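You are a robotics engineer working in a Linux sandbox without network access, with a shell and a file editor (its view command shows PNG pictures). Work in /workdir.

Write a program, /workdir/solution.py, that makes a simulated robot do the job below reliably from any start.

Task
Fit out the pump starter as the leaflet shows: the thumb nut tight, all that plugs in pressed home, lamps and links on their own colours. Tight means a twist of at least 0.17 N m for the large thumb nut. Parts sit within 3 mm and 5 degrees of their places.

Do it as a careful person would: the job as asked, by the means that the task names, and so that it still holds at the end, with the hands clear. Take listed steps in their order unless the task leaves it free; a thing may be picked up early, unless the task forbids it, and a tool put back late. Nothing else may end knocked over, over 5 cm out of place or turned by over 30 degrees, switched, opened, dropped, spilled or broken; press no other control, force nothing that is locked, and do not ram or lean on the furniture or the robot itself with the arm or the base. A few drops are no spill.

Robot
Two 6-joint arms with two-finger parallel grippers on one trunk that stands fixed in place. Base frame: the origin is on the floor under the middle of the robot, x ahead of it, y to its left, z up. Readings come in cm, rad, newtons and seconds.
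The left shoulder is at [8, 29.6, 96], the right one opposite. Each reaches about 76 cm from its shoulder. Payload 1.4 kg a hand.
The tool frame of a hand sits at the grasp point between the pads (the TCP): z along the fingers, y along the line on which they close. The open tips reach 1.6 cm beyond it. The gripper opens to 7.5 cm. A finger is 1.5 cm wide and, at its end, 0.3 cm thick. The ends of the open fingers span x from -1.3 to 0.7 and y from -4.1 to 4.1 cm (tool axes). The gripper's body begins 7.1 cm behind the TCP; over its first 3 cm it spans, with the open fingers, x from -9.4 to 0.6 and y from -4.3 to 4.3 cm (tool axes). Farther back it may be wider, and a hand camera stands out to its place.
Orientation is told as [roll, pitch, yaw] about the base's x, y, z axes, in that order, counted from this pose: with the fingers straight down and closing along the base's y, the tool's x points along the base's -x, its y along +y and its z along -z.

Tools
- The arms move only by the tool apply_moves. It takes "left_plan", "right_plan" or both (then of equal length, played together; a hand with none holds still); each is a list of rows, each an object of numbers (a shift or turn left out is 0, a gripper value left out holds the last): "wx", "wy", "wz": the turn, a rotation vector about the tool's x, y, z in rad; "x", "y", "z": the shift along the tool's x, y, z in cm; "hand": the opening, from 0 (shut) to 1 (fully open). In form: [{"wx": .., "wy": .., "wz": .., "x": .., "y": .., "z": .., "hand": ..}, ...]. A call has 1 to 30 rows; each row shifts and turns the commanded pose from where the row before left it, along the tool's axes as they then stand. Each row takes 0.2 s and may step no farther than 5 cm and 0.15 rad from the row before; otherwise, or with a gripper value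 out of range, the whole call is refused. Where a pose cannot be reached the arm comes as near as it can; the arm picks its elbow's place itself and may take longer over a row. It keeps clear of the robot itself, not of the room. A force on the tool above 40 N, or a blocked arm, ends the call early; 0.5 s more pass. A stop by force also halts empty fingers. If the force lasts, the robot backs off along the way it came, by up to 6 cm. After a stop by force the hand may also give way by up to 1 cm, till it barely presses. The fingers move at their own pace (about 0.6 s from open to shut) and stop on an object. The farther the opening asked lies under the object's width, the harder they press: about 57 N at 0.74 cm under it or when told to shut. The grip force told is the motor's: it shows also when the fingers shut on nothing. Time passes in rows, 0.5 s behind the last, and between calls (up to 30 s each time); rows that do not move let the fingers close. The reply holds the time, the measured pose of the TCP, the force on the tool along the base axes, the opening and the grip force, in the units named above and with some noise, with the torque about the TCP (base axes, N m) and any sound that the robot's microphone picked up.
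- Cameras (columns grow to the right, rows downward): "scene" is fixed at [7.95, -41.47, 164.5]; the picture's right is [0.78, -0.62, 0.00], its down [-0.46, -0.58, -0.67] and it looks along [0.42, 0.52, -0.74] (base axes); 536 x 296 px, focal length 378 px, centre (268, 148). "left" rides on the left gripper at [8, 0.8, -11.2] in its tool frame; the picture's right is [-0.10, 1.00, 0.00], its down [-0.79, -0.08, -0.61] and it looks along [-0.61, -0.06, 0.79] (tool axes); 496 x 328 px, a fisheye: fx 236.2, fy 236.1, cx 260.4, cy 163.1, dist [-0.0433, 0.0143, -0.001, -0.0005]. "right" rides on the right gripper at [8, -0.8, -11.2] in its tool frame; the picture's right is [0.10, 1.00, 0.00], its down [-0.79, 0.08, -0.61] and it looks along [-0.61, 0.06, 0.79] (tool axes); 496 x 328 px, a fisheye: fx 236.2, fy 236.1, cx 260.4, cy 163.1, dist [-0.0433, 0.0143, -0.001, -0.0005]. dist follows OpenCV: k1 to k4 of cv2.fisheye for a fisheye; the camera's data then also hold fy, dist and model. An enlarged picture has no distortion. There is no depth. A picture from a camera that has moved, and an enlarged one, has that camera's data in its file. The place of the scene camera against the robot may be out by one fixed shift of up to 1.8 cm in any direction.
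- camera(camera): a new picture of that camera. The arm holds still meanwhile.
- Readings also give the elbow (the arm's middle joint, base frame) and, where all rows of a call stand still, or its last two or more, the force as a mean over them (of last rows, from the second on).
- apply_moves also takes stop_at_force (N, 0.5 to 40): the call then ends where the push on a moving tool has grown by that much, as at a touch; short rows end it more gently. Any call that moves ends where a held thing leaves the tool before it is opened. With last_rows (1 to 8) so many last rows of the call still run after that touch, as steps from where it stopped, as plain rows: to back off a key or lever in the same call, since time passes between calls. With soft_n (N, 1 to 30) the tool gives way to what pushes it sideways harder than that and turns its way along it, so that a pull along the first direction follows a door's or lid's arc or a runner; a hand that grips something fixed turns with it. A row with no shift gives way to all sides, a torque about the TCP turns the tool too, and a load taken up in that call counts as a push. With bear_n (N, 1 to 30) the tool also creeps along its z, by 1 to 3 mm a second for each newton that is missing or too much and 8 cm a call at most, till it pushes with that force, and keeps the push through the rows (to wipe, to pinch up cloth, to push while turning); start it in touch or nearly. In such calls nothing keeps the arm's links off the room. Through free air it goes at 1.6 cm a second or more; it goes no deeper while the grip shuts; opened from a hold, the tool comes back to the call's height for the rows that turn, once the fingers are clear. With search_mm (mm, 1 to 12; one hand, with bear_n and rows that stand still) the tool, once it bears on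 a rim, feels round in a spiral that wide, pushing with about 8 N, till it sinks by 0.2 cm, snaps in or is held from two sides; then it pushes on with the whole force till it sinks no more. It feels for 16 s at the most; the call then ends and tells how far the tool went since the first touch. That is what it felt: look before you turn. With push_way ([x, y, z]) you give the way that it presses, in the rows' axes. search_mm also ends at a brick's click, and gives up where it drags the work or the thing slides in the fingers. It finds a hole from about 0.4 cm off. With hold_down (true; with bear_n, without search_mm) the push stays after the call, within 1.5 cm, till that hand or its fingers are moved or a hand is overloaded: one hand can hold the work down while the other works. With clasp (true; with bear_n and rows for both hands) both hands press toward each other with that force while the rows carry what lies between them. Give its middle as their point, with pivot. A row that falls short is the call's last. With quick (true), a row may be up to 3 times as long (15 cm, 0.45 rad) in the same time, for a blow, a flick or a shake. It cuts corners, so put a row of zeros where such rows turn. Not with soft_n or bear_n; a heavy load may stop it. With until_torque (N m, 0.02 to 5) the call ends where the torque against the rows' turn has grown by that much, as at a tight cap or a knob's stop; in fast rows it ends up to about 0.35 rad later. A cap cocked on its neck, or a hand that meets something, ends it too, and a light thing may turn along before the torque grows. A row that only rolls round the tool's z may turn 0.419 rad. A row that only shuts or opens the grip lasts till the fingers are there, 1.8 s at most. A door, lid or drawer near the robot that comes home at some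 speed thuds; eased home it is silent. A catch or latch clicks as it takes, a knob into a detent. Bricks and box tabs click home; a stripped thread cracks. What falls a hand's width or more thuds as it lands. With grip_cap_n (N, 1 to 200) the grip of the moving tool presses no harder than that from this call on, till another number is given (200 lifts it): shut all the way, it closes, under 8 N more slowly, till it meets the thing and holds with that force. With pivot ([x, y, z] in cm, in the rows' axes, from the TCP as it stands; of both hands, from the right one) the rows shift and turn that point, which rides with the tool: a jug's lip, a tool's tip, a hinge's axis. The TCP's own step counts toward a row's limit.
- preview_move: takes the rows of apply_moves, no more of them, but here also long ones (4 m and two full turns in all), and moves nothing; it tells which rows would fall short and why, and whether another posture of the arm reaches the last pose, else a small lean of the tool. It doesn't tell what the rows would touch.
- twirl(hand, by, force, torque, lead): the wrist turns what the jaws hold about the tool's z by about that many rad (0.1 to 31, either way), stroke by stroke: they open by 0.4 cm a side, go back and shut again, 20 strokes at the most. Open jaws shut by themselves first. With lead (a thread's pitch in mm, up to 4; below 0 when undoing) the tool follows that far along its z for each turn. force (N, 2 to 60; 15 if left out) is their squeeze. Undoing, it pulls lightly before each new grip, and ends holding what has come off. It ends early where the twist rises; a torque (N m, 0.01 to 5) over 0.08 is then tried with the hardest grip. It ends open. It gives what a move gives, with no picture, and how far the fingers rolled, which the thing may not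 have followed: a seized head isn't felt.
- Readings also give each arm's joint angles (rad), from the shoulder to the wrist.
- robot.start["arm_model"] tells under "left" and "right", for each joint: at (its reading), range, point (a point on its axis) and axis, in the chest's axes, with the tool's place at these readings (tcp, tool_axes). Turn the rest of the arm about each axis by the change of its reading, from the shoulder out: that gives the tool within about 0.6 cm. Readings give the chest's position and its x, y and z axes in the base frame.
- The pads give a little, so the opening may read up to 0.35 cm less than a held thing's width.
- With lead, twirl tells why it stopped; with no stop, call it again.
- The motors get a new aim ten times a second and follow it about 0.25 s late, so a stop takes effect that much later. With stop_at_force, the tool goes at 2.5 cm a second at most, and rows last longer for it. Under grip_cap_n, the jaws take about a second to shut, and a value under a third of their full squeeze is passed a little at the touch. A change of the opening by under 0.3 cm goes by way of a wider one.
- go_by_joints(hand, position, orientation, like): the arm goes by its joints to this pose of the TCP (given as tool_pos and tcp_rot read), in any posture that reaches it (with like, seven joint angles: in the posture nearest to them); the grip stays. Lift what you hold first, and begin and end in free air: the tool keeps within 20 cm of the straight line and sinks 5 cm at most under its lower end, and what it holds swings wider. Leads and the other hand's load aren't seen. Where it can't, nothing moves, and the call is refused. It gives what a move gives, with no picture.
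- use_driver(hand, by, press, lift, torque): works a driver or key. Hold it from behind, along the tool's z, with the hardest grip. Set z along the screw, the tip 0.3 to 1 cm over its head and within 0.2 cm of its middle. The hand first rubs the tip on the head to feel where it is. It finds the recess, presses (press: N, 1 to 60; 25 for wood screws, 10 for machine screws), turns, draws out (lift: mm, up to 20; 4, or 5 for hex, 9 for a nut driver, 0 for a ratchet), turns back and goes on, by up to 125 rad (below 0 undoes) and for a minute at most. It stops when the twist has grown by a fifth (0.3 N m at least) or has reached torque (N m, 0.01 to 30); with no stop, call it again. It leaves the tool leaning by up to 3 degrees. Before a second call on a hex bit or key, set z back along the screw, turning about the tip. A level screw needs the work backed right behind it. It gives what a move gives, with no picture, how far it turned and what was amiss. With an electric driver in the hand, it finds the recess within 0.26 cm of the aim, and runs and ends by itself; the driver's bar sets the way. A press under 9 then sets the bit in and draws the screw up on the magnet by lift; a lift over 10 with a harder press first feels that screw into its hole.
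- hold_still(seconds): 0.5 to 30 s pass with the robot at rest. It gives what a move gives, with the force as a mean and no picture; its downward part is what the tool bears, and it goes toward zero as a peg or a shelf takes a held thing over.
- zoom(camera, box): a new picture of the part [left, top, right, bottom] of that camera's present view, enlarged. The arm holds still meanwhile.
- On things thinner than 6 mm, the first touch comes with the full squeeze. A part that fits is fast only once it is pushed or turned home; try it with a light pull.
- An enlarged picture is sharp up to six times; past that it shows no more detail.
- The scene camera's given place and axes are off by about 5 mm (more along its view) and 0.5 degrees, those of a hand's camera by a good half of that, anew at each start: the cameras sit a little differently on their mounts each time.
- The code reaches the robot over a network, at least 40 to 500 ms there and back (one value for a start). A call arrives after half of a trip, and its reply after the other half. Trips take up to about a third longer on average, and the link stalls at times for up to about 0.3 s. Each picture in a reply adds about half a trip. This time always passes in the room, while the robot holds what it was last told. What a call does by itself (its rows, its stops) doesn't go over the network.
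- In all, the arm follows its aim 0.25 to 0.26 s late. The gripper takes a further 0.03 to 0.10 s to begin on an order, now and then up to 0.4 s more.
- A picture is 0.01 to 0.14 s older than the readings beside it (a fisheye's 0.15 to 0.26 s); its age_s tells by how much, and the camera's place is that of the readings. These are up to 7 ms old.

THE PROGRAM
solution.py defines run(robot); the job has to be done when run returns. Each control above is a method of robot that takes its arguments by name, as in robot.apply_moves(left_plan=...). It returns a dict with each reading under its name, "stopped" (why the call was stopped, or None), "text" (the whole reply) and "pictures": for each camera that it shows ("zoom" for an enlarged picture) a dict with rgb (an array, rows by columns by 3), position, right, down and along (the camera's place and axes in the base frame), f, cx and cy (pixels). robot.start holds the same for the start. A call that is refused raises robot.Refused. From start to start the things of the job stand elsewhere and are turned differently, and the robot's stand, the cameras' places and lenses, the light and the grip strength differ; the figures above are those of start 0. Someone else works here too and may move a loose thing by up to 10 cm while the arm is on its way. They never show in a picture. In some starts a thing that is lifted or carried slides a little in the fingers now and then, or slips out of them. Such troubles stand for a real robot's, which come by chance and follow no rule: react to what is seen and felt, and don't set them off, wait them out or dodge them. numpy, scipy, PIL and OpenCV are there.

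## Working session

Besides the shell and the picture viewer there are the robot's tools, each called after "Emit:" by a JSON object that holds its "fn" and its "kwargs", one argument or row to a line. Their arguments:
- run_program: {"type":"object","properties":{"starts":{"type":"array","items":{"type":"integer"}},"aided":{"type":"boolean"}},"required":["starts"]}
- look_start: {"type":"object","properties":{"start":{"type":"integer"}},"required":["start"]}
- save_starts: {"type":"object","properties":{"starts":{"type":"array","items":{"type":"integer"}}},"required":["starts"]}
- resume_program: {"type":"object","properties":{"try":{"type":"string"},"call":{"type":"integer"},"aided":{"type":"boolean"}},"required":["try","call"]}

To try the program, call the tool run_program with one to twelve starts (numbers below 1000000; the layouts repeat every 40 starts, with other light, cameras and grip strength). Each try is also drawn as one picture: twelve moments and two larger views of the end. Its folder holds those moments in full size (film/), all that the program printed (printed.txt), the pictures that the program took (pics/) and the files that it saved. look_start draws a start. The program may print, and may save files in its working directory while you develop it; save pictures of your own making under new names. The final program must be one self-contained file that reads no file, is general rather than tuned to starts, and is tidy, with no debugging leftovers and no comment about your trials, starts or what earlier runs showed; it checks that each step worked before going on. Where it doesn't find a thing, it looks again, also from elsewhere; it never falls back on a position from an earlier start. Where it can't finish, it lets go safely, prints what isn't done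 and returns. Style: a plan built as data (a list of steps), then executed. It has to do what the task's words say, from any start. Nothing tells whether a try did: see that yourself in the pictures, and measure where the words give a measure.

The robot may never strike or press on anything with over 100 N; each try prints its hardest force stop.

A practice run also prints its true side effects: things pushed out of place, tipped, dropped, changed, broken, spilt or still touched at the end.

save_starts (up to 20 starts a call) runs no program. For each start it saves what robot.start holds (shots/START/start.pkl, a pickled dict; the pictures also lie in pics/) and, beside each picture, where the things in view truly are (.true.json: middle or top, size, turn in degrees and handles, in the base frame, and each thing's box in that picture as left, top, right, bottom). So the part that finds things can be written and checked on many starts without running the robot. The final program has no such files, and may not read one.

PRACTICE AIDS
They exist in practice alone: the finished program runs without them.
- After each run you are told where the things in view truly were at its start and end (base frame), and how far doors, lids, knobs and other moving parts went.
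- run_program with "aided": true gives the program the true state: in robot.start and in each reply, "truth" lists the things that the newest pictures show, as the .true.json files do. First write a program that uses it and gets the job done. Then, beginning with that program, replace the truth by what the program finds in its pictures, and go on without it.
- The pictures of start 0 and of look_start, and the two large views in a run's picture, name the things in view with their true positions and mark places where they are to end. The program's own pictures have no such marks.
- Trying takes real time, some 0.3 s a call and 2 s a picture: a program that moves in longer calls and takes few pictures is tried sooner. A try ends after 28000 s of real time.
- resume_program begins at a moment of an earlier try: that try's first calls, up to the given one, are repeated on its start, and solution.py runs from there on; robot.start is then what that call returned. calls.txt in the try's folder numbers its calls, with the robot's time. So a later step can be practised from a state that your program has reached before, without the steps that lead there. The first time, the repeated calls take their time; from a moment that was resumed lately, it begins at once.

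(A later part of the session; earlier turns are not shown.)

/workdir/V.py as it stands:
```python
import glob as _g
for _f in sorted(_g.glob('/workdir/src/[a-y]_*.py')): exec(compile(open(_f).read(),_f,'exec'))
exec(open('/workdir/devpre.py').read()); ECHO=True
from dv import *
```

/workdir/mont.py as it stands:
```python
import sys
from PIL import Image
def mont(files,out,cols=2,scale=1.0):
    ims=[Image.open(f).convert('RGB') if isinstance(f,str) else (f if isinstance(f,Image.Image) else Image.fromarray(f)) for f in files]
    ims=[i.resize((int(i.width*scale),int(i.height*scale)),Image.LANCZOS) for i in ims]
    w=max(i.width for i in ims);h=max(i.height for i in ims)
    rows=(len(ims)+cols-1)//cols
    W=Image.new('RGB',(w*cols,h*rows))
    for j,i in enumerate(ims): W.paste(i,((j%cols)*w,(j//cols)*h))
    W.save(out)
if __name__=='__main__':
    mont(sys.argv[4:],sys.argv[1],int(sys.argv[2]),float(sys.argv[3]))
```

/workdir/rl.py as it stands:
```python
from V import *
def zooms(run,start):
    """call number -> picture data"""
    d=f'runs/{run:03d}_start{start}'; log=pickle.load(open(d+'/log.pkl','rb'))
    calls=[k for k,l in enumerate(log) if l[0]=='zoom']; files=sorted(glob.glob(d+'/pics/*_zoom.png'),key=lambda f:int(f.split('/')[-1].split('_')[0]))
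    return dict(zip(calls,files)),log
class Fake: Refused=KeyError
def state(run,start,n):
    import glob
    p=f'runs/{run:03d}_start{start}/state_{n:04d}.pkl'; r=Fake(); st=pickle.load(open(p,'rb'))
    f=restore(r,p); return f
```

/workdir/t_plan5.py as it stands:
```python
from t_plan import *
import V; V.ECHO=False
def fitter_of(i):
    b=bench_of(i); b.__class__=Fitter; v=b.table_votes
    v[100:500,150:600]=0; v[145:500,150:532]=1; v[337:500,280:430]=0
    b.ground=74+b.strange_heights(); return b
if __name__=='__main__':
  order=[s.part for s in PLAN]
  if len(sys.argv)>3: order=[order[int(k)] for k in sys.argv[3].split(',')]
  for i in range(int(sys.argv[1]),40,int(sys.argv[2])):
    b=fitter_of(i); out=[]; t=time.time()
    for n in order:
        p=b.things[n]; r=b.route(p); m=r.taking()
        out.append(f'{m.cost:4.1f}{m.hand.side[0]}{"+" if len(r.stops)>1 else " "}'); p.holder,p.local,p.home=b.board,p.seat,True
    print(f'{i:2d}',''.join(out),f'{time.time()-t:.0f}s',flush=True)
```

View /workdir/runs/031_start237/film.png

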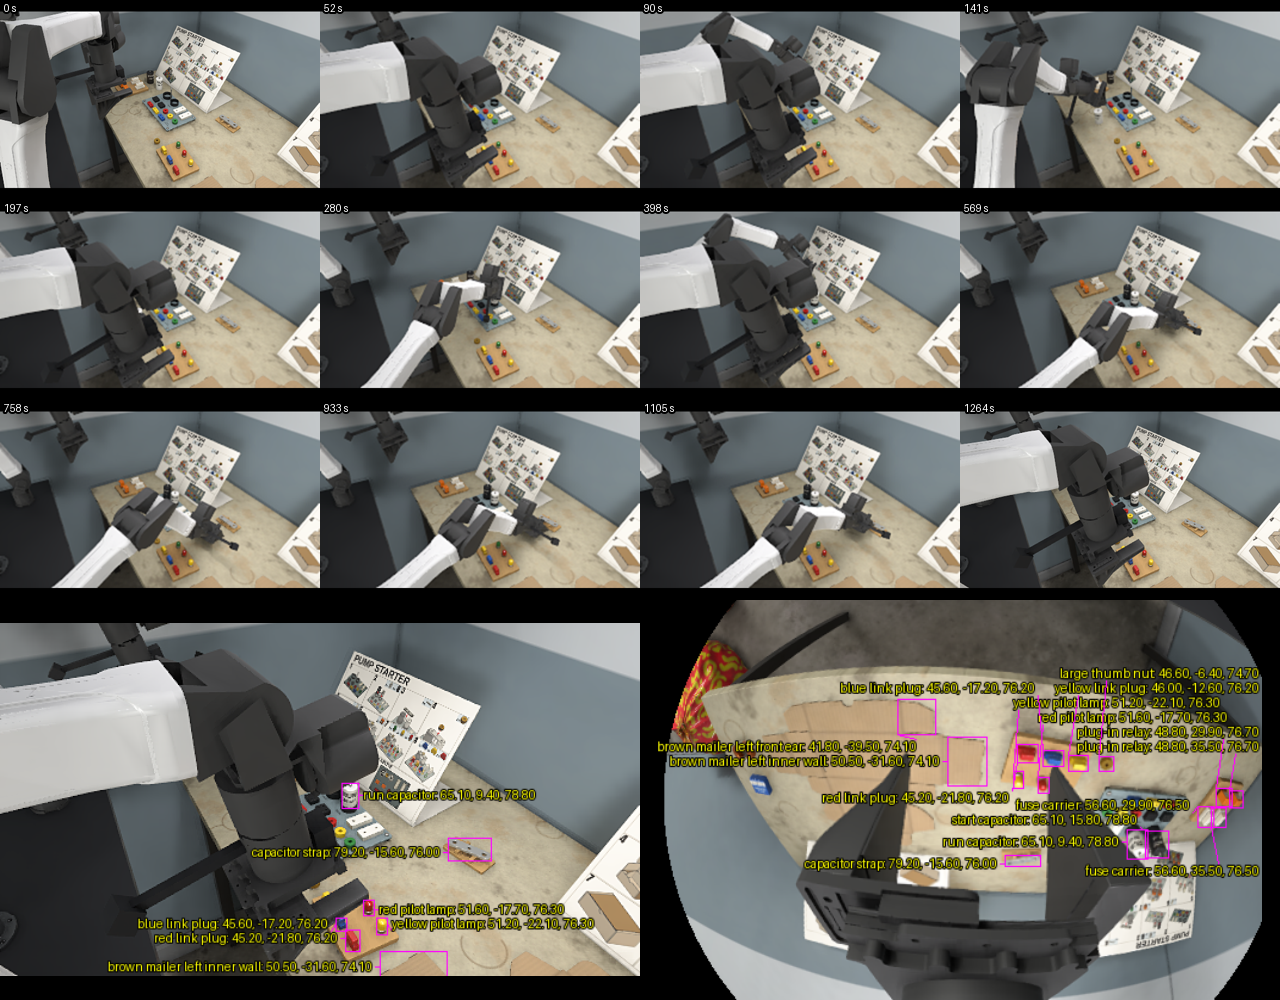

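```bash
cd /workdir && cat src/g_bench.py
```

```text
# ---------------------------------------------------------------- what is where

CELL = 0.2
GRID_ORIGIN = np.array([5.0, -60.0])
GRID_SHAPE = (500, 600)
GOOD_FIT = 0.5
SHAKY, STEADY = 8 * DEG, 18 * DEG
LOOKOUTS = [("left", 34, 20, 0), ("right", 34, -10, 0), ("left", 38, 26, 15), ("right", 40, -16, -5),
            ("left", 40, 12, -12), ("right", 38, -4, 15), ("left", 30, 16, 0), ("right", 30, -14, -15)]


def cells_of(points):
    cells = ((points[..., :2] - GRID_ORIGIN) / CELL + 0.5).astype(np.int32)
    return np.clip(cells[..., 0], 0, GRID_SHAPE[0] - 1), np.clip(cells[..., 1], 0, GRID_SHAPE[1] - 1)


def disc(radius):
    size = 2 * round(radius / CELL) + 1
    return cv2.getStructuringElement(cv2.MORPH_ELLIPSE, (size, size))


def opened(cells, radius):
    """The cells without their specks and slivers."""
    return cv2.morphologyEx(cells.astype(np.uint8), cv2.MORPH_OPEN, disc(radius))


def levelled(frame, like):
    """The frame set down the way that `like` rests, keeping its own place and heading."""
    change = frame[:3, :3] @ like[:3, :3].T
    heading = math.atan2(change[1, 0] - change[0, 1], change[0, 0] + change[1, 1])
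    return pose(turn([0, 0, heading]) @ like[:3, :3], np.r_[frame[:2, 3], like[2, 3]])


def points_of(body, frame):
    return carry(frame, np.concatenate([solid.points for solid in body.solids]))


def ball_of(body, frame, margin):
    """The middle of a body at this pose, and a radius that takes it in with a margin."""
    points = points_of(body, frame)
    middle = (points.min(0) + points.max(0)) / 2
    return middle, norm(points - middle, axis=1).max() + margin


def half_turns(thing):
    """The half turns about x, y and z that leave the outline of the thing's largest solid as it is."""
    centre = pose(place=max(thing.body.solids, key=lambda solid: solid.radius).centre)
    return [centre @ pose(turn(math.pi * axis)) @ inv(centre) for axis in np.eye(3)]


def usual_way(thing, frame):
    """The rest looks the same both ways round, the strap both ways up; this turn makes their poses the usual ones."""
    if thing.name == "strap rest" and frame[0, 0] < 0:
        return half_turns(thing)[2]
    return half_turns(thing)[1] if thing.name == "strap" and frame[2, 2] < 0 else np.eye(4)


def improved(best, rivals, margin):
    """The best guess so far, unless one of its rivals scores higher by this margin."""
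    rival = max(rivals, key=lambda guess: guess.score, default=best)
    return rival if rival.score > best.score + margin else best


def is_carried(thing):
    return thing.holder is not None and (isinstance(thing.holder, Hand) or is_carried(thing.holder))


class Bench:
    """The things on the table as last seen, and the ways of seeing them."""

    def __init__(self, robot):
        self.things = make_kit()
        self.board = self.things["board"]
        self.hands = {side: Hand(robot, side) for side in ("left", "right")}
        self.table_votes = np.full(GRID_SHAPE, -1, np.float32)
        self.ground = np.zeros(GRID_SHAPE, np.float32)
        self.shunned = []

    @property
    def level(self):
        return self.board.local[2, 3]

    def riders(self, thing):
        return [other for other in self.things.values() if other.holder is thing]

    def assembly(self, thing):
        return joined(thing.body, *(moved(rider.body, rider.local) for rider in self.riders(thing)))

    def known(self, without=None):
        """The things whose places are known, less one of them and what lies on that."""
        return [thing for thing in self.things.values()
                if thing.pose is not None and (without is None or without not in (thing, thing.holder))]

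    def terrain(self, *without, extra=()):
        standing = [thing for thing in self.known() if thing not in without and not is_carried(thing)]
        return Terrain(self.ground, standing + list(extra), self.shunned)

    def nearest_base(self, part, frame):
        """The board, block or rest that is nearest to being under the part at this pose."""
        spot = np.r_[frame[:2, 3], self.level + 0.65]
        return min((thing for thing in self.known(part) if thing.is_base and thing.holder is None),
                   key=lambda base: base.body.solids[0].gap(carry(inv(base.pose), spot)))

    def lodge(self, part, frame):
        """Notes that a part lies at this pose: flat on the table, or else on the nearest base."""
        flat = any(norm(frame[2, 2:] - raised(rest, self.level)[2, 2:]) < 0.05 for rest in resting_poses(part, SHAKY))
        frame = frame @ usual_way(part, frame)
        part.holder = None if flat else self.nearest_base(part, frame)
        part.local = frame if flat else inv(part.holder.pose) @ frame

    def lose(self, part):
        """Notes that a part may now lie anywhere, and any way up."""
        if part.pose is not None:
            part.lost_at, part.last_rest = part.pose, part.last_rest if is_carried(part) else part.pose
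        part.holder = part.local = None
        part.astray, part.set_down = True, spins(part.folds)

    def surroundings(self, hand, without):
        """Whatever else the hand's camera may see, with poses in the camera frame."""
        cam_room = inv(hand.camera)
        return [(thing.body, cam_room @ thing.pose) for thing in self.known(without)] + hand.gripper_view()

    def fit(self, hand, picture, thing, guess, shift, angle, strides=COARSE):
        """Fits a thing, with all that is on it, near a pose in the room; the doubts count along the room's axes."""
        doubt = doubt_about(pose(guess[:3, :3].T), shift, angle)
        return fit_surely(picture, self.assembly(thing), inv(hand.camera) @ guess, doubt,
                          self.surroundings(hand, thing), strides)

    def accept(self, hand, thing, fit, like, expected=False):
        """Places a thing that rests like the given pose, and learns from it where the hand truly is."""
        seen = levelled(hand.camera @ fit.pose, like)
        change = difference(seen, like)
        expected = expected and norm(change[:2]) < 2.5 and abs(change[5]) < 6 * DEG
        shift, yaw = (5.0, 1.0) if not expected else (0.0, 0.0) if thing is self.board else (0.5, 3 * DEG)
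        doubt = 4 * fit.doubt + doubt_about(pose(seen[:3, :3].T), [shift, shift, 0.03], [0.1 * DEG, 0.1 * DEG, yaw])
        lever = adjoint(hand.mount @ fit.pose)
        hand.errors.learn(hand.read, (like if expected else seen) @ inv(hand.mount @ fit.pose), lever @ doubt @ lever.T)
        if shift:
            thing.local = levelled(hand.camera @ fit.pose, like)

    def track(self, hand, picture, thing, shift=0.6, angle=2 * DEG):
        """Measures a thing that stands about where it was; tells whether it is there."""
        for strides in (COARSE, (16, 12, 8) + COARSE):
            fit = self.fit(hand, picture, thing, thing.local, [shift, shift, 0.6 * shift], [angle, angle, 2 * angle], strides)
            LOG("track", hand.side, thing.name, round(fit.quality, 2), fit.count, difference(thing.local, hand.camera @ fit.pose))  # DEV
            SHOW([picture], self.assembly(thing), fit, self.surroundings(hand, thing), thing.name)  # DEV
            if fit.quality > GOOD_FIT and fit.count > 12:
                self.accept(hand, thing, fit, thing.local, True)
                return True
            shift *= 2
        return False

    def prominence(self, hand, picture, thing):
        """How many samples of a thing's edges should show in the picture; none if most of it is out of sight."""
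        body, frame = self.assembly(thing), inv(hand.camera) @ thing.pose
        count = len(visible_edges(picture, body, frame, self.surroundings(hand, thing)).points)
        whole = len(body_edges(body, inv(frame)[:3, 3], 7.0 / picture.f).points)
        return count if count > 20 and count > min(0.6 * whole, 0.15 * whole + 90) else 0

    def review(self, hand, picture):
        """Measures again all that should show in the picture, and looks for what is not where it was."""
        placed = [thing for thing in self.things.values() if thing.holder is None and thing.local is not None]
        for count, thing in sorted(((self.prominence(hand, picture, t), t) for t in placed), key=lambda item: -item[0]):
            if count and not self.track(hand, picture, thing) and thing is not self.board:
                thing.local = None
        for thing in self.missing():
            (self.search_astray if thing.astray else self.search)(hand, picture, thing)

    def missing(self):
        return [thing for thing in self.things.values() if thing.holder is None and thing.local is None]

    def search(self, hand, picture, thing):
        """Looks for an upright thing anywhere on the table in one picture; tells whether it was found."""
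        body = self.assembly(thing)
        hidden = covered(picture, self.surroundings(hand, thing), 0.15)
        rests = yaws(1 if thing.is_round else int(18 + 3.5 * radius_of(body)))
        unsure = not hand.errors.sightings
        levels = [self.level] if self.board.local is not None else hand.arm.base[2] - np.arange(13, 32, 6)
        guesses = [guess for level in levels
                   for guess in search_ground(picture, hand.camera, body, rests, lambda _: level, hidden, hidden)]
        guesses = distinct(sorted(guesses, key=lambda guess: -guess.score), 4,
                           lambda one, other: near(one.pose, other.pose, 1.5, 0.5))
        shift, angle = (2.5, 5 * DEG) if unsure else ([1, 1, 0.3], np.array([0.7, 0.7, 8]) * DEG)
        fits = [(self.fit(hand, picture, thing, guess, shift, angle, (4, 3, 2, 2, 1, 1)), score, guess)
                for score, guess in guesses]
        LOG("search", hand.side, thing.name, [(round(float(s), 2), round(float(f.quality), 2), f.count, g[:3, 3].round(1).tolist()) for f, s, g in fits])  # DEV
        fits = [entry for entry in fits if entry[0].quality > GOOD_FIT and entry[0].count > 8]
        if not fits:
            return False
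        fit, _, guess = max(fits, key=lambda entry: entry[0].quality + entry[1])
        fit, guess = fit._replace(pose=fit.pose @ usual_way(thing, guess)), guess @ usual_way(thing, guess)
        SHOW([picture], body, fit, self.surroundings(hand, thing), thing.name)  # DEV
        if self.board.local is None:
            seen = hand.pose @ hand.mount @ fit.pose
            tilt = turn_vector(levelled(seen, guess)[:3, :3] @ seen[:3, :3].T)
            seen = offset_by(hand.pose, np.r_[0, 0, 0, tilt]) @ hand.mount @ fit.pose
            guess = raised(guess, seen[2, 3] - guess[2, 3])
            thing.local = levelled(seen, guess)
        if thing is self.board and unsure:
            lever = adjoint(hand.mount @ fit.pose)
            hand.errors.learn(hand.read, thing.local @ inv(hand.mount @ fit.pose), 4 * lever @ fit.doubt @ lever.T)
        else:
            self.accept(hand, thing, fit, guess)
        return True

    def look_alikes(self, hand, part):
        """The solids of other things that have the part's colours, with poses in the camera frame."""
        tints = colours_of(part.body) | {YELLOW for colour in colours_of(part.body) if colour == BRASS}
        return [(Body([solid for solid in thing.body.solids if solid.colour in tints]), inv(hand.camera) @ thing.pose)
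                for thing in self.known(part)]

    def likely_poses(self, hand, picture, part):
        """The poses within reach, best first, in which the part seems to lie on the table or on other things."""
        others, tops = self.surroundings(hand, part), self.terrain(part).layers[..., 1]
        hidden = covered(picture, self.look_alikes(hand, part) + hand.gripper_view(), 0.15)
        rests = lying_poses(part, SHAKY, int(12 + 4 * radius_of(part.body)))
        found = search_ground(picture, hand.camera, part.body, rests, lambda places: tops[cells_of(places)],
                              hidden, covered(picture, others, 0.15))
        shoulders = np.array([other.arm.base for other in self.hands.values()])
        return [frame for _, frame in sorted(found, key=lambda guess: -guess.score)
                if frame[2, 3] < self.level + 9 and norm(frame[:3, 3] - shoulders, axis=1).min() < 80]

    def unsoundness(self, part, terrain, points):
        """By how much a part with these points would hang in the air, or sink into the ground or another thing."""
        cells, middle = cells_of(points), points.mean(0)
        inside = min(solid.gap(carry(inv(thing.pose), middle)) for thing in self.known(part) for solid in thing.body.solids)
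        hanging, sunk = (points[:, 2] - terrain.layers[cells][:, 2]).min(), (self.ground[cells] - points[:, 2]).max()
        return np.clip(max(hanging - 0.15, sunk, -10 * (inside + 0.3)), 0, 2)

    def identify(self, hand, part, guess):
        """Takes a close-up of a guessed pose; returns the score and pose of the posture that fits best there."""
        middle, radius = ball_of(part.body, guess, 2.5)
        picture, terrain, outline = hand.look_at(middle, radius), self.terrain(part), skin(part.body, 0.8)
        twins = covered(picture, self.look_alikes(hand, part), 0.1)

        def scored(fit, seen):
            LOG("astray", part.name, round(fit.quality, 2), fit.count, round(self.unsoundness(part, terrain, carry(seen, outline)), 1), seen[:3, 3].round(1), seen[:3, 2].round(1), seen[2, :3].round(1))  # DEV
            score = fit.quality + 0.08 * math.log(fit.count / 50 + 0.01)
            score -= 0.15 * self.unsoundness(part, terrain, carry(seen, outline))
            pixels = picture.pixels(carry(fit.pose, outline))
            score -= 0.4 * (~picture.shows(pixels)).mean() + 0.6 * max(sample(twins, pixels[None]).mean() - 0.5, 0)
            if part.is_printed:
                score += 0.2 * (print_bias(picture, fit.pose, radius_of(part.body)) - 0.3)
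            return Guess(score * (fit.count > 17), seen)

        def tried(frame):
            fit = self.fit(hand, picture, part, frame, 0.5, 10 * DEG)
            free = scored(fit, hand.camera @ fit.pose)
            if not near(free.pose, levelled(free.pose, frame), 1.0, 15 * DEG):
                return free
            fit = self.fit(hand, picture, part, levelled(free.pose, frame), [0.4, 0.4, 0.15], np.array([1, 1, 5]) * DEG)
            return improved(scored(fit, levelled(hand.camera @ fit.pose, frame)), [free], 0.04)

        def alike(one, other):
            return same_posture(part, one, other) and one[:3, 2] @ other[:3, 2] > 0.7 and near(one, other, 2.0, 4)

        best = tried(guess)
        if best.score < 0.8:
            close = [frame for frame in self.likely_poses(hand, picture, part) if norm(frame[:3, 3] - middle) < radius + 2]
            best = improved(best, map(tried, distinct(close, 10, alike)), 0.06)
            best = improved(best, [tried(best.pose)], 0.03)
        best = improved(best, [tried(best.pose @ flip) for flip in half_turns(part)[:1 if part.folds > 1 else 3]], 0.03)
        SHOW([picture], self.assembly(part), Fit(inv(hand.camera) @ best.pose, 0, 0, 0), self.surroundings(hand, part), "astray")  # DEV
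        LOG("identified", part.name, best.score, best.pose[:3, 3].round(1), best.pose[:3, 2].round(2))  # DEV
        return best

    def recheck(self, hand, part):
        """Makes sure of the place and posture of a part that may have toppled; tells whether it is there."""
        found = self.identify(hand, part, part.pose)
        if found.score > GOOD_FIT:
            self.lodge(part, found.pose)
        return found.score > GOOD_FIT

    def search_astray(self, hand, picture, part):
        """Looks for a part in any posture, with a close-up of each likely place; it is likelier near where it was lost."""
        guesses = distinct(self.likely_poses(hand, picture, part), 3, lambda one, other: near(one, other, 3.5, 4))
        guesses += [guess for guess in (part.last_rest, self.board.pose @ part.seat) if guess is not None]
        best = Guess(0.52, None)
        for guess in guesses:
            if best.score < 0.75 and picture.shows(picture.pixels(carry(inv(hand.camera), guess[:3, 3]))):
                score, found = self.identify(hand, part, guess)
                away = 8 if part.lost_at is None else min(norm((found - part.lost_at)[:2, 3]), 15)
                best = improved(best, [Guess(score - 0.01 * away, found)], 0)
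        if best.pose is not None:
            self.lodge(part, best.pose)

    def balance(self, hand, picture):
        """Sets the hand's colour gains by the table, which fills most of the upper part of a lookout's picture."""
        rgb = picture.smooth[:picture.size[1] // 2:3, ::3].reshape(-1, 3)
        features = colour_features(rgb) * [1, 1, 0.25]
        middle = np.median(features, 0)
        for _ in range(4):
            alike = norm(features - middle, axis=1) < 0.08
            middle = np.median(features[alike], 0) if alike.any() else middle
        hand.gain = TABLE_RGB / np.median(rgb[alike] if alike.any() else rgb, 0)
        picture.set_gain(hand.gain)

    def map_table(self, hand, picture):
        """Notes which cells show as table top or as known things, and which as something else."""
        grid = np.stack(np.meshgrid(*map(np.arange, GRID_SHAPE), indexing="ij"), -1) * CELL + GRID_ORIGIN
        pixels = picture.pixels(carry(inv(hand.camera), np.dstack([grid, np.full(GRID_SHAPE, self.level)])))
        things = [(thing.body, inv(hand.camera) @ thing.pose) for thing in self.known()]
        votes = sample(np.maximum(picture.material(TABLE, 2.0), covered(picture, things, 0.2)), pixels)
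        self.table_votes = np.maximum(self.table_votes, np.where(picture.shows(pixels), votes, -1))
        self.ground = self.level + self.strange_heights()

    def table_area(self):
        """The cells inside the outline of all that was seen as table top."""
        bare = opened(self.table_votes > 0.5, 1.0)
        outline = max(cv2.findContours(bare, cv2.RETR_EXTERNAL, cv2.CHAIN_APPROX_SIMPLE)[0], key=cv2.contourArea)
        return cv2.fillConvexPoly(np.zeros_like(bare), cv2.convexHull(outline), 1)

    def strange_heights(self):
        """How high unknown things may stand: as heaps on the table, as walls past its far and side edges."""
        strange, table = (self.table_votes >= 0) & (self.table_votes < 0.5), self.table_area()
        heaps = 2 * CELL * cv2.distanceTransform(opened(strange & (table > 0), 2.0), cv2.DIST_L2, 3)
        open_side = np.maximum.accumulate(cv2.dilate(table, disc(1.0))[::-1])[::-1]
        return np.maximum(np.minimum(heaps, 20), 80 * opened(strange & (open_side == 0), 1.5))

    def take_stock(self, hand):
        """From a lookout: measures the board and whatever else is in view."""
        picture = hand.look(np.array([0, -0.18, 1.0]), 120)
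        if not hand.errors.sightings:
            self.balance(hand, picture)
            if not self.search(hand, picture, self.board):
                return
        self.review(hand, picture)
        self.map_table(hand, picture)
```

```bash
cd /workdir && cat devpre.py x0.py x3.py; cat src/e_arm.py
```

```text
import pickle, time, traceback
np.set_printoptions(suppress=True,precision=3,linewidth=200)
class Log:
    me=None
    def __init__(s,robot):
        Log.me=s; s.r=robot; s.start=robot.start; s.Refused=robot.Refused; s.log=[('start',{},s.slim(robot.start))]; s.t0=time.time(); s.shown=0; s.pics=0
    def slim(s,r):
        d={k:v for k,v in r.items() if k not in('pictures',)}
        d['pictures']={c:{k:v for k,v in p.items() if k!='rgb'} for c,p in r.get('pictures',{}).items()}
        return d
    def __getattr__(s,n):
        def f(**k):
            if s.log[-1][0]=='zoom': SNAPS[len(s.log)-1]=snap(Fitter.me)
            r=getattr(s.r,n)(**k); s.log.append((n,k,s.slim(r)))
            if r.get('stopped'): LOG('STOPPED',r['stopped'])
            extra=[l for l in r['text'].split('\n') if n!='zoom' and not l.startswith(('head pan','clock','left_','right_','chest','left joints','right joints','stops so far'))]
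            if extra: LOG('SAID',extra)
            return r
        return f
    def save(s): pickle.dump(s.log,open('log.pkl','wb')); pickle.dump(COLOURS,open('colours.pkl','wb')); pickle.dump(SNAPS,open('snaps.pkl','wb'))
LINES=[]
def LOG(*a):
    m=Log.me
    line=(f'[{len(m.log)-1+BASE} {time.time()-m.t0:.0f}s] ' if m else '')+' '.join(str(round(float(x),3)) if isinstance(x,(float,np.floating)) else str(x) for x in a)
    LINES.append(line)
    if ECHO: print(line)
ECHO=False
def overlay(pc,items,others=(),scale=1):
    im=cv2.resize(pc.rgb,None,fx=scale,fy=scale,interpolation=cv2.INTER_CUBIC)
    for body,T in items:
        e=visible_edges(pc,body,T,others,6.)
        if not len(e.points): continue
        _,px,n=project_edges(pc,e,T); d,w=find_edges(pc,px,n,e.colours,1)
        for p,dd,ww in zip(px,d,w):
            cv2.circle(im,tuple(np.round(((p+.5)*scale-.5)*8).astype(int)),6,(0,255,0) if abs(dd)<1.8 and ww>.12 else (255,0,255),-1,cv2.LINE_AA,3)
    return im
SHOWING=True; COLOURS=[]
def SHOW(pictures,body,fit,others,name):
    m=Log.me
    if m and SHOWING:
        m.shown+=1
        if fit.quality>.68:
            pc=pictures[0]; u=np.stack(np.meshgrid(np.arange(2,pc.size[0],4),np.arange(2,pc.size[1],4)),-1); sh=u.shape[:2]; u=u.reshape(-1,2)
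            rays=unit(np.c_[(u-pc.centre)/pc.f,np.ones(len(u))]); dep,lab=first_hits([(body,fit.pose)],np.zeros(3),rays)
            lab[first_hits(others,np.zeros(3),rays,.4)[0]<dep-.5]=-1
            L=lab.reshape(sh).astype(np.float32); k=np.ones((3,3)); ok=((cv2.erode(L,k)==L)&(cv2.dilate(L,k)==L)).ravel()&(lab>=0)
            idx=pc.index[u[:,1],u[:,0]]
            for c in np.unique(lab[ok]): COLOURS.append((name,int(c),np.random.permutation(idx[ok&(lab==c)])[:150].astype(np.int32)))
        cv2.imwrite(f'fit_{len(m.log)-1+BASE:04d}_{name.replace(" ","_")}.jpg',overlay(pictures[0],[(body,fit.pose)],others)[...,::-1],[1,88])
BASE=0
def CHECK(f,tag):
    m=Log.me
    if not m: return
    n=len(m.log)-1+BASE
    def hn(h): return None if h is None else h.side if isinstance(h,Hand) else h.name
    st={'start':getattr(f,'start0',m.start),'things':{k:(hn(t.holder),t.local,getattr(t,'doubt',None),getattr(t,'home',False),{a:getattr(t,a,None) for a in('astray','held_width','last_rest','snapped','origin','seat')}) for k,t in f.things.items()},'votes':f.table_votes.astype(np.float16),
        'hands':{s:{k:v for k,v in h.__dict__.items() if k not in('robot','arm','errors','lens','reply')}|{'sightings':h.errors.sightings,'reply':m.slim(h.reply)} for s,h in f.hands.items()}}
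    pickle.dump(st,open(f'state_{n:04d}.pkl','wb')); LOG('CHECK',tag,n)
    open('lines.txt','w').write('\n'.join(LINES)+'\n')
    if tag in('done','trouble'): m.save()
def restore(r,path):
    global BASE
    st=pickle.load(open(path,'rb')); BASE=int(path[-8:-4]); r.start=st['start']; f=Fitter(r); f.start0=st['start']
    for k,(h,l,*more) in st['things'].items():
        f.things[k].doubt,f.things[k].home=more[:2]; f.things[k].__dict__.update(*more[2:])
        if f.things[k].astray: f.things[k].set_down=spins(f.things[k].folds)
        if h=='board' and f.things[k].home: l=f.things[k].seat
        f.things[k].holder=None if h is None else f.hands.get(h) or f.things[h]; f.things[k].local=l
    f.table_votes=st['votes'].astype(np.float32); f.ground=f.level+f.strange_heights()
    for s,d in st['hands'].items():
        h=f.hands[s]; si=d.pop('sightings'); h.__dict__.update(d)
        if si:
            h.errors.sightings=si[:-1]; rd,e,db=si[-1]; true=offset_by(rd,e); lv=inv(adjoint(pose(true[:3,:3])))
            h.errors.learn(rd.copy(),true,lv@(db-PoseErrors.NOISE)@lv.T)
    return f
def dev_run(body):
    def run(robot):
        r=Log(robot)
        try: body(r)
        except Exception: LOG(traceback.format_exc()); print(traceback.format_exc().strip().split("\n")[-1][-100:])
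        finally:
            r.save(); open('lines.txt','w').write('\n'.join(LINES)+'\n')
    return run
SNAPS={}
def snap(f):
    def hn(h): return None if h is None else h.side if isinstance(h,Hand) else h.name
    return {'things':{k:(hn(t.holder),t.local,getattr(t,'doubt',None),getattr(t,'home',False)) for k,t in f.things.items()},
            'hands':{s:dict(pose=h.pose,mount=h.mount,width=h.width,gain=h.gain,side=s) for s,h in f.hands.items()}}
_init=Fitter.__init__
def _hook(s,r): Fitter.me=s; _init(s,r)
Fitter.__init__=_hook
run=dev_run(run)
def body(r):
    f=Fitter(r); f.survey(least=4)
    rest,nut=f.things['strap rest'],f.things['thumb nut']
    far=rest.pose[0,3]>76
    for s in (PLAN[:4]+PLAN[5:6] if far else PLAN[:6]):
        f.carry_out(s); CHECK(f,'done')
    for h in f.hands.values(): f.park(h)
run=dev_run(body)
# ---------------------------------------------------------------- the arms

def read_pose(reply, side):
    return pose(Rotation.from_euler("xyz", reply[side + "_tcp_rot"]).as_matrix() @ FINGERS_DOWN,
                reply[side + "_tool_pos"])


def camera_pose(data):
    return pose(square_axes([data["right"], data["down"], data["along"]]), data["position"])


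class Arm:
    """The joints of one arm in closed form: a swivel, three parallel hinges, a wrist hinge and a roll."""
    STIFFNESS = np.array([8000, 8000, 8000, 1000, 1000, 1000])
    LEAST_REACH = 0.4

    def __init__(self, start, side):
        model = start["arm_model"][side]
        chest = pose(square_axes(start["chest axes"]), start["chest position"])
        joints = [k for k, (low, high) in enumerate(model["range"]) if high > low]
        self.ranges = np.array(model["range"])[joints]
        points = carry(chest, model["point"])[joints]
        axes = unit(np.array(model["axis"])[joints] @ chest[:3, :3].T)
        tool = chest @ pose(square_axes(model["tool_axes"]), model["tcp"])
        wrist = points[5] + axes[5] * ((points[4] - points[5]) @ axes[5])
        self.wrist = carry(inv(tool), wrist)
        self.base = np.r_[points[0, :2], points[1, 2]]
        self.lengths = norm(np.diff([self.base, *points[1:4], wrist], axis=0), axis=1)
        angles, own_axes = self.chain(tool[None])[:2]
        self.reference, self.signs = angles[0], np.sign(dot(own_axes[0], axes))
        self.readings = np.array(model["at"])[joints]

    def chain(self, tools):
        """For a stack of tool poses: the joints' angles, axes and points, and the reach left over."""
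        offset, upper, lower, link = self.lengths
        across, along = tools[:, :3, 0], tools[:, :3, 2]
        wrist = tools[:, :3, :3] @ self.wrist + tools[:, :3, 3]
        out = unit((wrist - self.base) * [1, 1, 0])
        normal = np.cross(UP, out)
        last = unit(along - dot(along, normal)[:, None] * normal)
        shoulder, hinge, hinge_axis = self.base + offset * out, wrist - link * last, np.cross(normal, last)
        span = norm(hinge - shoulder, axis=1)
        rise = np.arctan2((hinge - shoulder)[:, 2], dot(hinge - shoulder, out))
        bends = [np.arccos(np.clip((a * a + span ** 2 - b * b) / (2 * a * span), -1, 1))
                 for a, b in ((upper, lower), (lower, upper))]
        elbow = shoulder + upper * (np.cos(rise + bends[0])[:, None] * out + np.sin(rise + bends[0])[:, None] * UP)
        angles = [np.arctan2(out[:, 1], out[:, 0]), -rise - bends[0], bends[0] + bends[1],
                  rise - bends[1] - np.arctan2(last[:, 2], dot(last, out)),
                  np.arctan2(-dot(along, normal), dot(along, last)),
                  np.arctan2(dot(np.cross(hinge_axis, across), along), dot(hinge_axis, across))]
        axes = [UP + 0 * out, normal, normal, normal, hinge_axis, along]
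        points = [self.base + 0 * out, shoulder, elbow, hinge, wrist, wrist]
        return np.stack(angles, 1), np.stack(axes, 1), np.stack(points, 1), upper + lower - span

    def slack(self, tools):
        """How much reach (cm) and how much turn of the most strained joint (rad) each pose leaves."""
        angles, _, _, reach = self.chain(tools)
        readings = self.readings + self.signs * wrap(angles - self.reference)
        return reach, np.minimum(readings - self.ranges[:, 0], self.ranges[:, 1] - readings).min(1)

    def drawn_in(self, tools):
        """The tool poses, each brought nearer to the shoulder if it would stretch the arm out straight."""
        _, _, points, reach = self.chain(tools)
        inward = unit(points[:, 1] - points[:, 3]) * np.maximum(self.LEAST_REACH - reach, 0)[:, None]
        return offset_by(tools, np.c_[inward, 0 * inward])

    def jacobians(self, tools):
        angles, axes, points, _ = self.chain(tools)
        return np.concatenate([np.cross(axes, tools[:, None, :3, 3] - points), axes], 2).transpose(0, 2, 1), angles

    def bent(self, tool, changes):
        """The tool's pose once each joint has turned on by so much."""
        _, axes, points, _ = self.chain(tool[None])
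        for rotation, point in zip(turn(axes[0] * changes[:, None])[::-1], points[0, ::-1]):
            tool = pose(rotation, point - rotation @ point) @ tool
        return tool

    def give(self, tool, point, force, torque=(0, 0, 0)):
        """How far each soft joint must be aimed ahead to push with a force (N) at a point, and a torque (N cm)."""
        wrench = np.r_[force, np.cross(point - tool[:3, 3], force) + torque]
        return self.jacobians(tool[None])[0][0].T @ wrench / self.STIFFNESS


class PoseErrors:
    """Learns from sightings where the tool truly is for each reading: a Gaussian process over the joints."""
    SMOOTH = np.diag([0.13] * 3 + [0.003] * 3) ** 2
    RECENT = np.diag([0.05] * 3 + [0.002] * 3) ** 2
    NOISE = np.diag([0.01] * 3 + [0.0005] * 3) ** 2

    def __init__(self, arm):
        self.arm, self.sightings = arm, []
        self.pivot = arm.base * [1, 0, 1] + 30 * AHEAD

    def features(self, tools):
        jacobians, angles = self.arm.jacobians(tools)
        rigid = np.zeros((len(tools), 6, 12))
        rigid[:, :3, :3] = 0.15 * tools[:, :3, :3]
        rigid[:, 3:, 3:6] = 0.003 * tools[:, :3, :3]
        rigid[:, :3, 6:9] = np.eye(3)
        rigid[:, :3, 9:] = np.cross(np.eye(3), tools[:, None, :3, 3] - self.pivot).transpose(0, 2, 1)
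        rigid[:, 3:, 9:] = np.eye(3)
        rigid[:, :, 9:] *= [0.003, 0.003, 0.05]
        shapes = [0.021 + 0 * angles, 0.0033 * np.sin(angles), 0.0033 * np.cos(angles)]
        return np.concatenate([rigid] + [jacobians * shape[:, None] for shape in shapes], 2), angles

    def likeness(self, angles):
        return np.exp(-((angles[:, None] - self.angles) ** 2).sum(2))

    def learn(self, read, true, doubt):
        """Takes in one sighting; `doubt` is the covariance of the true pose in its own frame."""
        lever = adjoint(pose(true[:3, :3]))
        error, doubt = difference(read, true), lever @ doubt @ lever.T + self.NOISE
        if self.sightings and self.sightings[-1][0] is read:
            _, earlier, earlier_doubt = self.sightings.pop()
            gain = earlier_doubt @ inv(earlier_doubt + doubt)
            error, doubt = earlier + gain @ (error - earlier), gain @ doubt
        self.sightings.append((read, error, doubt))
        reads, errors, doubts = map(np.array, zip(*self.sightings))
        features, self.angles = self.features(reads)
        features, order = features.reshape(6 * len(reads), -1), np.arange(len(reads))
        recency = 0.6 ** np.abs(order[:, None] - order)
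        kernel = features @ features.T + np.kron(self.likeness(self.angles), self.SMOOTH) + np.kron(recency, self.RECENT)
        for k, noise in enumerate(doubts):
            kernel[6 * k:6 * k + 6, 6 * k:6 * k + 6] += noise
        weights = np.linalg.solve(kernel, errors.ravel())
        self.linear = features.T @ weights
        self.local = weights.reshape(-1, 6) @ self.SMOOTH
        self.latest = recency[-1] @ weights.reshape(-1, 6) @ self.RECENT

    def errors(self, reads):
        if not self.sightings:
            return np.zeros((len(reads), 6))
        features, angles = self.features(reads)
        return features @ self.linear + self.likeness(angles) @ self.local + self.latest

    def true(self, read):
        return offset_by(read, self.errors(read[None])[0])

    def reads(self, tools, rounds=3):
        """The readings at which the tool truly has each of these poses."""
        reads = tools
        for _ in range(rounds):
            reads = offset_by(tools, -self.errors(reads))
        return reads
```

```bash
cd /workdir && cat t30.py; OMP_NUM_THREADS=1 timeout 100 python t30.py 31 237 283 304 right | cut -c1-230; W=170 ./L 31 237 . | awk -F'[][]' '$2>=276 && $2<=325' | head -50
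```

```text
from rl import *
import sys
run,s,a,b=map(int,sys.argv[1:5]); side=sys.argv[5]
log=pickle.load(open(f'runs/{run:03d}_start{s}/log.pkl','rb'))
f=state(run,s,int(sorted(glob.glob(f'runs/{run:03d}_start{s}/state_*'))[0][-8:-4])); arm=f.hands[side].arm
for k in range(a,b+1):
    n,kw,r=log[k]
    if n!='apply_moves': print(k,n); continue
    rows=kw.get(side+'_plan',[]); T=read_pose(r,side); P=read_pose([l for l in log[:k] if l[0]!='zoom'][-1][2],side)
    tot=sum(np.array([x.get(q,0) for q in 'xyz']) for x in rows)
    print(k,len(rows),'cmd',(P[:3,:3]@tot).round(2),'pos',T[:3,3].round(2),'reach %.2f'%arm.slack(T[None])[0][0],'F',r[side+'_force'],r[side+'_width'],r['stopped'] or '',[l for l in r['text'].split('\n') if 'short' in l or 'reach' in l][:1])
283 4 cmd [ 0.03 -0.08 -0.24] pos [ 76.08 -13.01  78.78] reach 1.27 F [-6.2, -0.7, 1.8] 0.0  []
284 hold_still
285 zoom
286 5 cmd [-0.16 -0.36 -1.24] pos [ 76.04 -13.12  78.1 ] reach 1.33 F [-0.1, 1.2, 2.1] 0.0  []
287 4 cmd [-0.12 -0.23 -0.56] pos [ 76.06 -13.26  78.06] reach 1.34 F [-5.0, -0.9, 2.3] 0.0  []
288 4 cmd [-0.13 -0.12 -0.51] pos [ 76.1  -13.37  78.04] reach 1.33 F [-4.7, 0.4, 2.7] 0.0  []
289 4 cmd [-0.15 -0.03 -0.49] pos [ 76.17 -13.38  78.  ] reach 1.34 F [-0.2, -0.2, 2.9] 0.0  []
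290 hold_still
291 zoom
292 5 cmd [-0.27 -0.15 -1.08] pos [ 76.21 -13.41  77.95] reach 1.32 F [-2.7, -0.4, 3.8] 0.0  []
293 5 cmd [-0.29 -0.12 -1.04] pos [ 76.31 -13.42  77.87] reach 1.29 F [0.2, 0.4, 3.9] 0.0  []
294 4 cmd [-0.1  -0.01 -0.49] pos [ 76.31 -13.43  77.83] reach 1.30 F [-2.8, 0.0, 5.4] 0.0  []
295 4 cmd [-0.1  -0.01 -0.49] pos [ 76.36 -13.4   77.79] reach 1.27 F [-6.9, -0.6, 5.4] 0.0  []
296 4 cmd [-0.1  -0.01 -0.49] pos [ 76.42 -13.36  77.76] reach 1.28 F [-5.7, -0.7, 6.0] 0.0  []
297 8 cmd [ -3.91  -0.88 -10.52] pos [ 76.56 -13.19  78.01] reach 1.52 F [-7.2, -0.9, 2.7] 0.0 stopped in row 8 (right hand): the arm was blocked (hand on something outside); the commanded pose is now the measured one []
298 15 cmd [ -8.8   -2.08 -21.73] pos [ 74.28 -13.92  76.  ] reach 3.00 F [-4.5, -0.7, 3.2] 0.0 stopped in row 15 (right hand): the arm was blocked (hand on something outside); the commanded pose is now the measured one []
299 15 cmd [ -8.92  -2.05 -19.09] pos [ 72.93 -14.38  76.31] reach 4.44 F [-6.2, 0.6, 3.2] 0.0 stopped in row 15 (right hand): the arm was blocked (hand on something outside); the commanded pose is now the measured one []
300 11 cmd [ -8.8   -1.88 -18.98] pos [ 72.26 -14.58  76.57] reach 5.39 F [-4.7, -0.3, 3.9] 0.0 stopped in row 11 (right hand): the arm was blocked (hand on something outside); the commanded pose is now the measured one []
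301 11 cmd [ -9.05  -1.87 -19.18] pos [ 71.22 -14.88  76.56] reach 6.39 F [-4.0, -0.5, 3.2] 0.0 stopped in row 11 (right hand): the arm was blocked (hand on something outside); the commanded pose is now the measured one []
302 5 cmd [-1.85 -1.08 -5.29] pos [ 70.69 -15.12  75.43] reach 6.30 F [-1.4, -0.1, 6.6] 0.0  []
303 5 cmd [-0.24 -0.08  2.99] pos [ 70.25 -15.36  75.67] reach 6.53 F [5.2, 1.7, 0.9] 0.0  []
304 1 cmd [0. 0. 0.] pos [ 71.65 -15.18  78.72] reach 6.44 F [1.9, 1.0, 4.5] 7.44  []
[276] track left board .83 277 [.02 -.047 .005 -.004 -.004 -.004]
[276] measure start capacitor .75 73 False [-.025 -.023 .021 -.012 -.004 .001]
[276] confirm start capacitor .753 [-.026 -.023 .021 . . .001]
[276] CHECK done 276
[276] slide strap rest 79.768 right [-4.83 -1.294] [77.012 -12.289 75.784 1.461 1.87 .973] [.795 .198 -.574]
[276] path left 1 1.15
[277] path right 1 1.45
[281] track right strap rest .9 185 [-.127 .08 -.114 -.002 -.014 .017]
[285] track right strap rest .93 124 [.065 -.264 -.012 -.008 -.019 -.001]
[291] track right strap rest .93 116 [.029 -.151 -.177 -.007 -.015 -.004]
[293] hover [.64 .177 1.324 .008 -.029 .003]
[297] STOPPED stopped in row 8 (right hand): the arm was blocked (hand on something outside); the commanded pose is now the measured one
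[297] SAID ['stopped in row 8 (right hand): the arm was blocked (hand on something outside); the commanded pose is now the measured one']
[298] STOPPED stopped in row 15 (right hand): the arm was blocked (hand on something outside); the commanded pose is now the measured one
[298] SAID ['stopped in row 15 (right hand): the arm was blocked (hand on something outside); the commanded pose is now the measured one']
[298] slid [-1.407 -.372 -.523 .013 -.027 .017] [9.29 3.11 10.6]
[299] STOPPED stopped in row 15 (right hand): the arm was blocked (hand on something outside); the commanded pose is now the measured one
[299] SAID ['stopped in row 15 (right hand): the arm was blocked (hand on something outside); the commanded pose is now the measured one']
[299] slid [-2.768 -.873 -.2 .005 -.019 .004] [9.08 3.35 10.93]
[300] STOPPED stopped in row 11 (right hand): the arm was blocked (hand on something outside); the commanded pose is now the measured one
[300] SAID ['stopped in row 11 (right hand): the arm was blocked (hand on something outside); the commanded pose is now the measured one']
[300] slid [-3.422 -1.089 .062 .01 -.041 -.001] [-4.7 -.3 3.9]
[301] STOPPED stopped in row 11 (right hand): the arm was blocked (hand on something outside); the commanded pose is now the measured one
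[301] SAID ['stopped in row 11 (right hand): the arm was blocked (hand on something outside); the commanded pose is now the measured one']
[301] slid [-4.463 -1.412 .062 .01 -.038 .003] [-4. -.5 3.2]
[306] track right strap rest .51 67 [1.037 .772 .689 -.01 .023 .026]
[306] taking strap rest 13.124 right 54 1.0 [73.596 -13.198 76.422 -.182 2.263 .085]
[306] path right 1 .45
[310] track right strap rest .62 80 [.35 .795 .414 -.014 .003 .006]
[310] taking strap rest 16.43 right 54 1.0 [74.151 -14.163 76.422 -.189 2.263 .088]
[315] track right strap rest .86 107 [2.169 -.168 -.176 -.012 .004 -.049]
[323] track right strap rest .89 109 [1.092 .183 -.2 -.007 .011 .004]
[324] settled [-2.14 -.447 .589 .005 -.006 -.008]
[324] 
[324] TROUBLE strap rest the fingers do not get round it
[324] CHECK trouble 324
```

```bash
cd /workdir && ls runs/031_start237/fit_02[7-9]* runs/031_start237/fit_03[0-2]*; cat t28.py; cat rl.py
```

```text
runs/031_start237/fit_0270_board.jpg
runs/031_start237/fit_0270_grip.jpg
runs/031_start237/fit_0276_board.jpg
runs/031_start237/fit_0276_start_capacitor.jpg
runs/031_start237/fit_0281_strap_rest.jpg
runs/031_start237/fit_0285_strap_rest.jpg
runs/031_start237/fit_0291_strap_rest.jpg
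runs/031_start237/fit_0306_strap_rest.jpg
runs/031_start237/fit_0310_strap_rest.jpg
runs/031_start237/fit_0315_strap_rest.jpg
runs/031_start237/fit_0323_strap_rest.jpg
from t_plan5 import *
V.ECHO=True
class S(Exception): pass
def stop(*a): raise S
for i,n in ((37,'strap rest'),(29,'thumb nut')):
    b=fitter_of(i); b.travel=stop; t=time.time()
    for k in ('run capacitor','start capacitor')+(('strap',) if i==29 else ()): p=b.things[k]; p.holder,p.local,p.home=b.board,p.seat,True
    with contextlib.suppress(S): b.make_way(b.things[n])
    print(time.time()-t)
from V import *
def zooms(run,start):
    """call number -> picture data"""
    d=f'runs/{run:03d}_start{start}'; log=pickle.load(open(d+'/log.pkl','rb'))
    calls=[k for k,l in enumerate(log) if l[0]=='zoom']; files=sorted(glob.glob(d+'/pics/*_zoom.png'),key=lambda f:int(f.split('/')[-1].split('_')[0]))
    return dict(zip(calls,files)),log
class Fake: Refused=KeyError
def state(run,start,n):
    import glob
    p=f'runs/{run:03d}_start{start}/state_{n:04d}.pkl'; r=Fake(); st=pickle.load(open(p,'rb'))
    f=restore(r,p); return f
```

```bash
cd /workdir && python mont.py v/a.png 3 0.8 runs/031_start237/fit_0281_strap_rest.jpg runs/031_start237/fit_0285_strap_rest.jpg runs/031_start237/fit_0291_strap_rest.jpg runs/031_start237/fit_0306_strap_rest.jpg runs/031_start237/fit_0310_strap_rest.jpg runs/031_start237/fit_0315_strap_rest.jpg
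```

```text
(no output)
```

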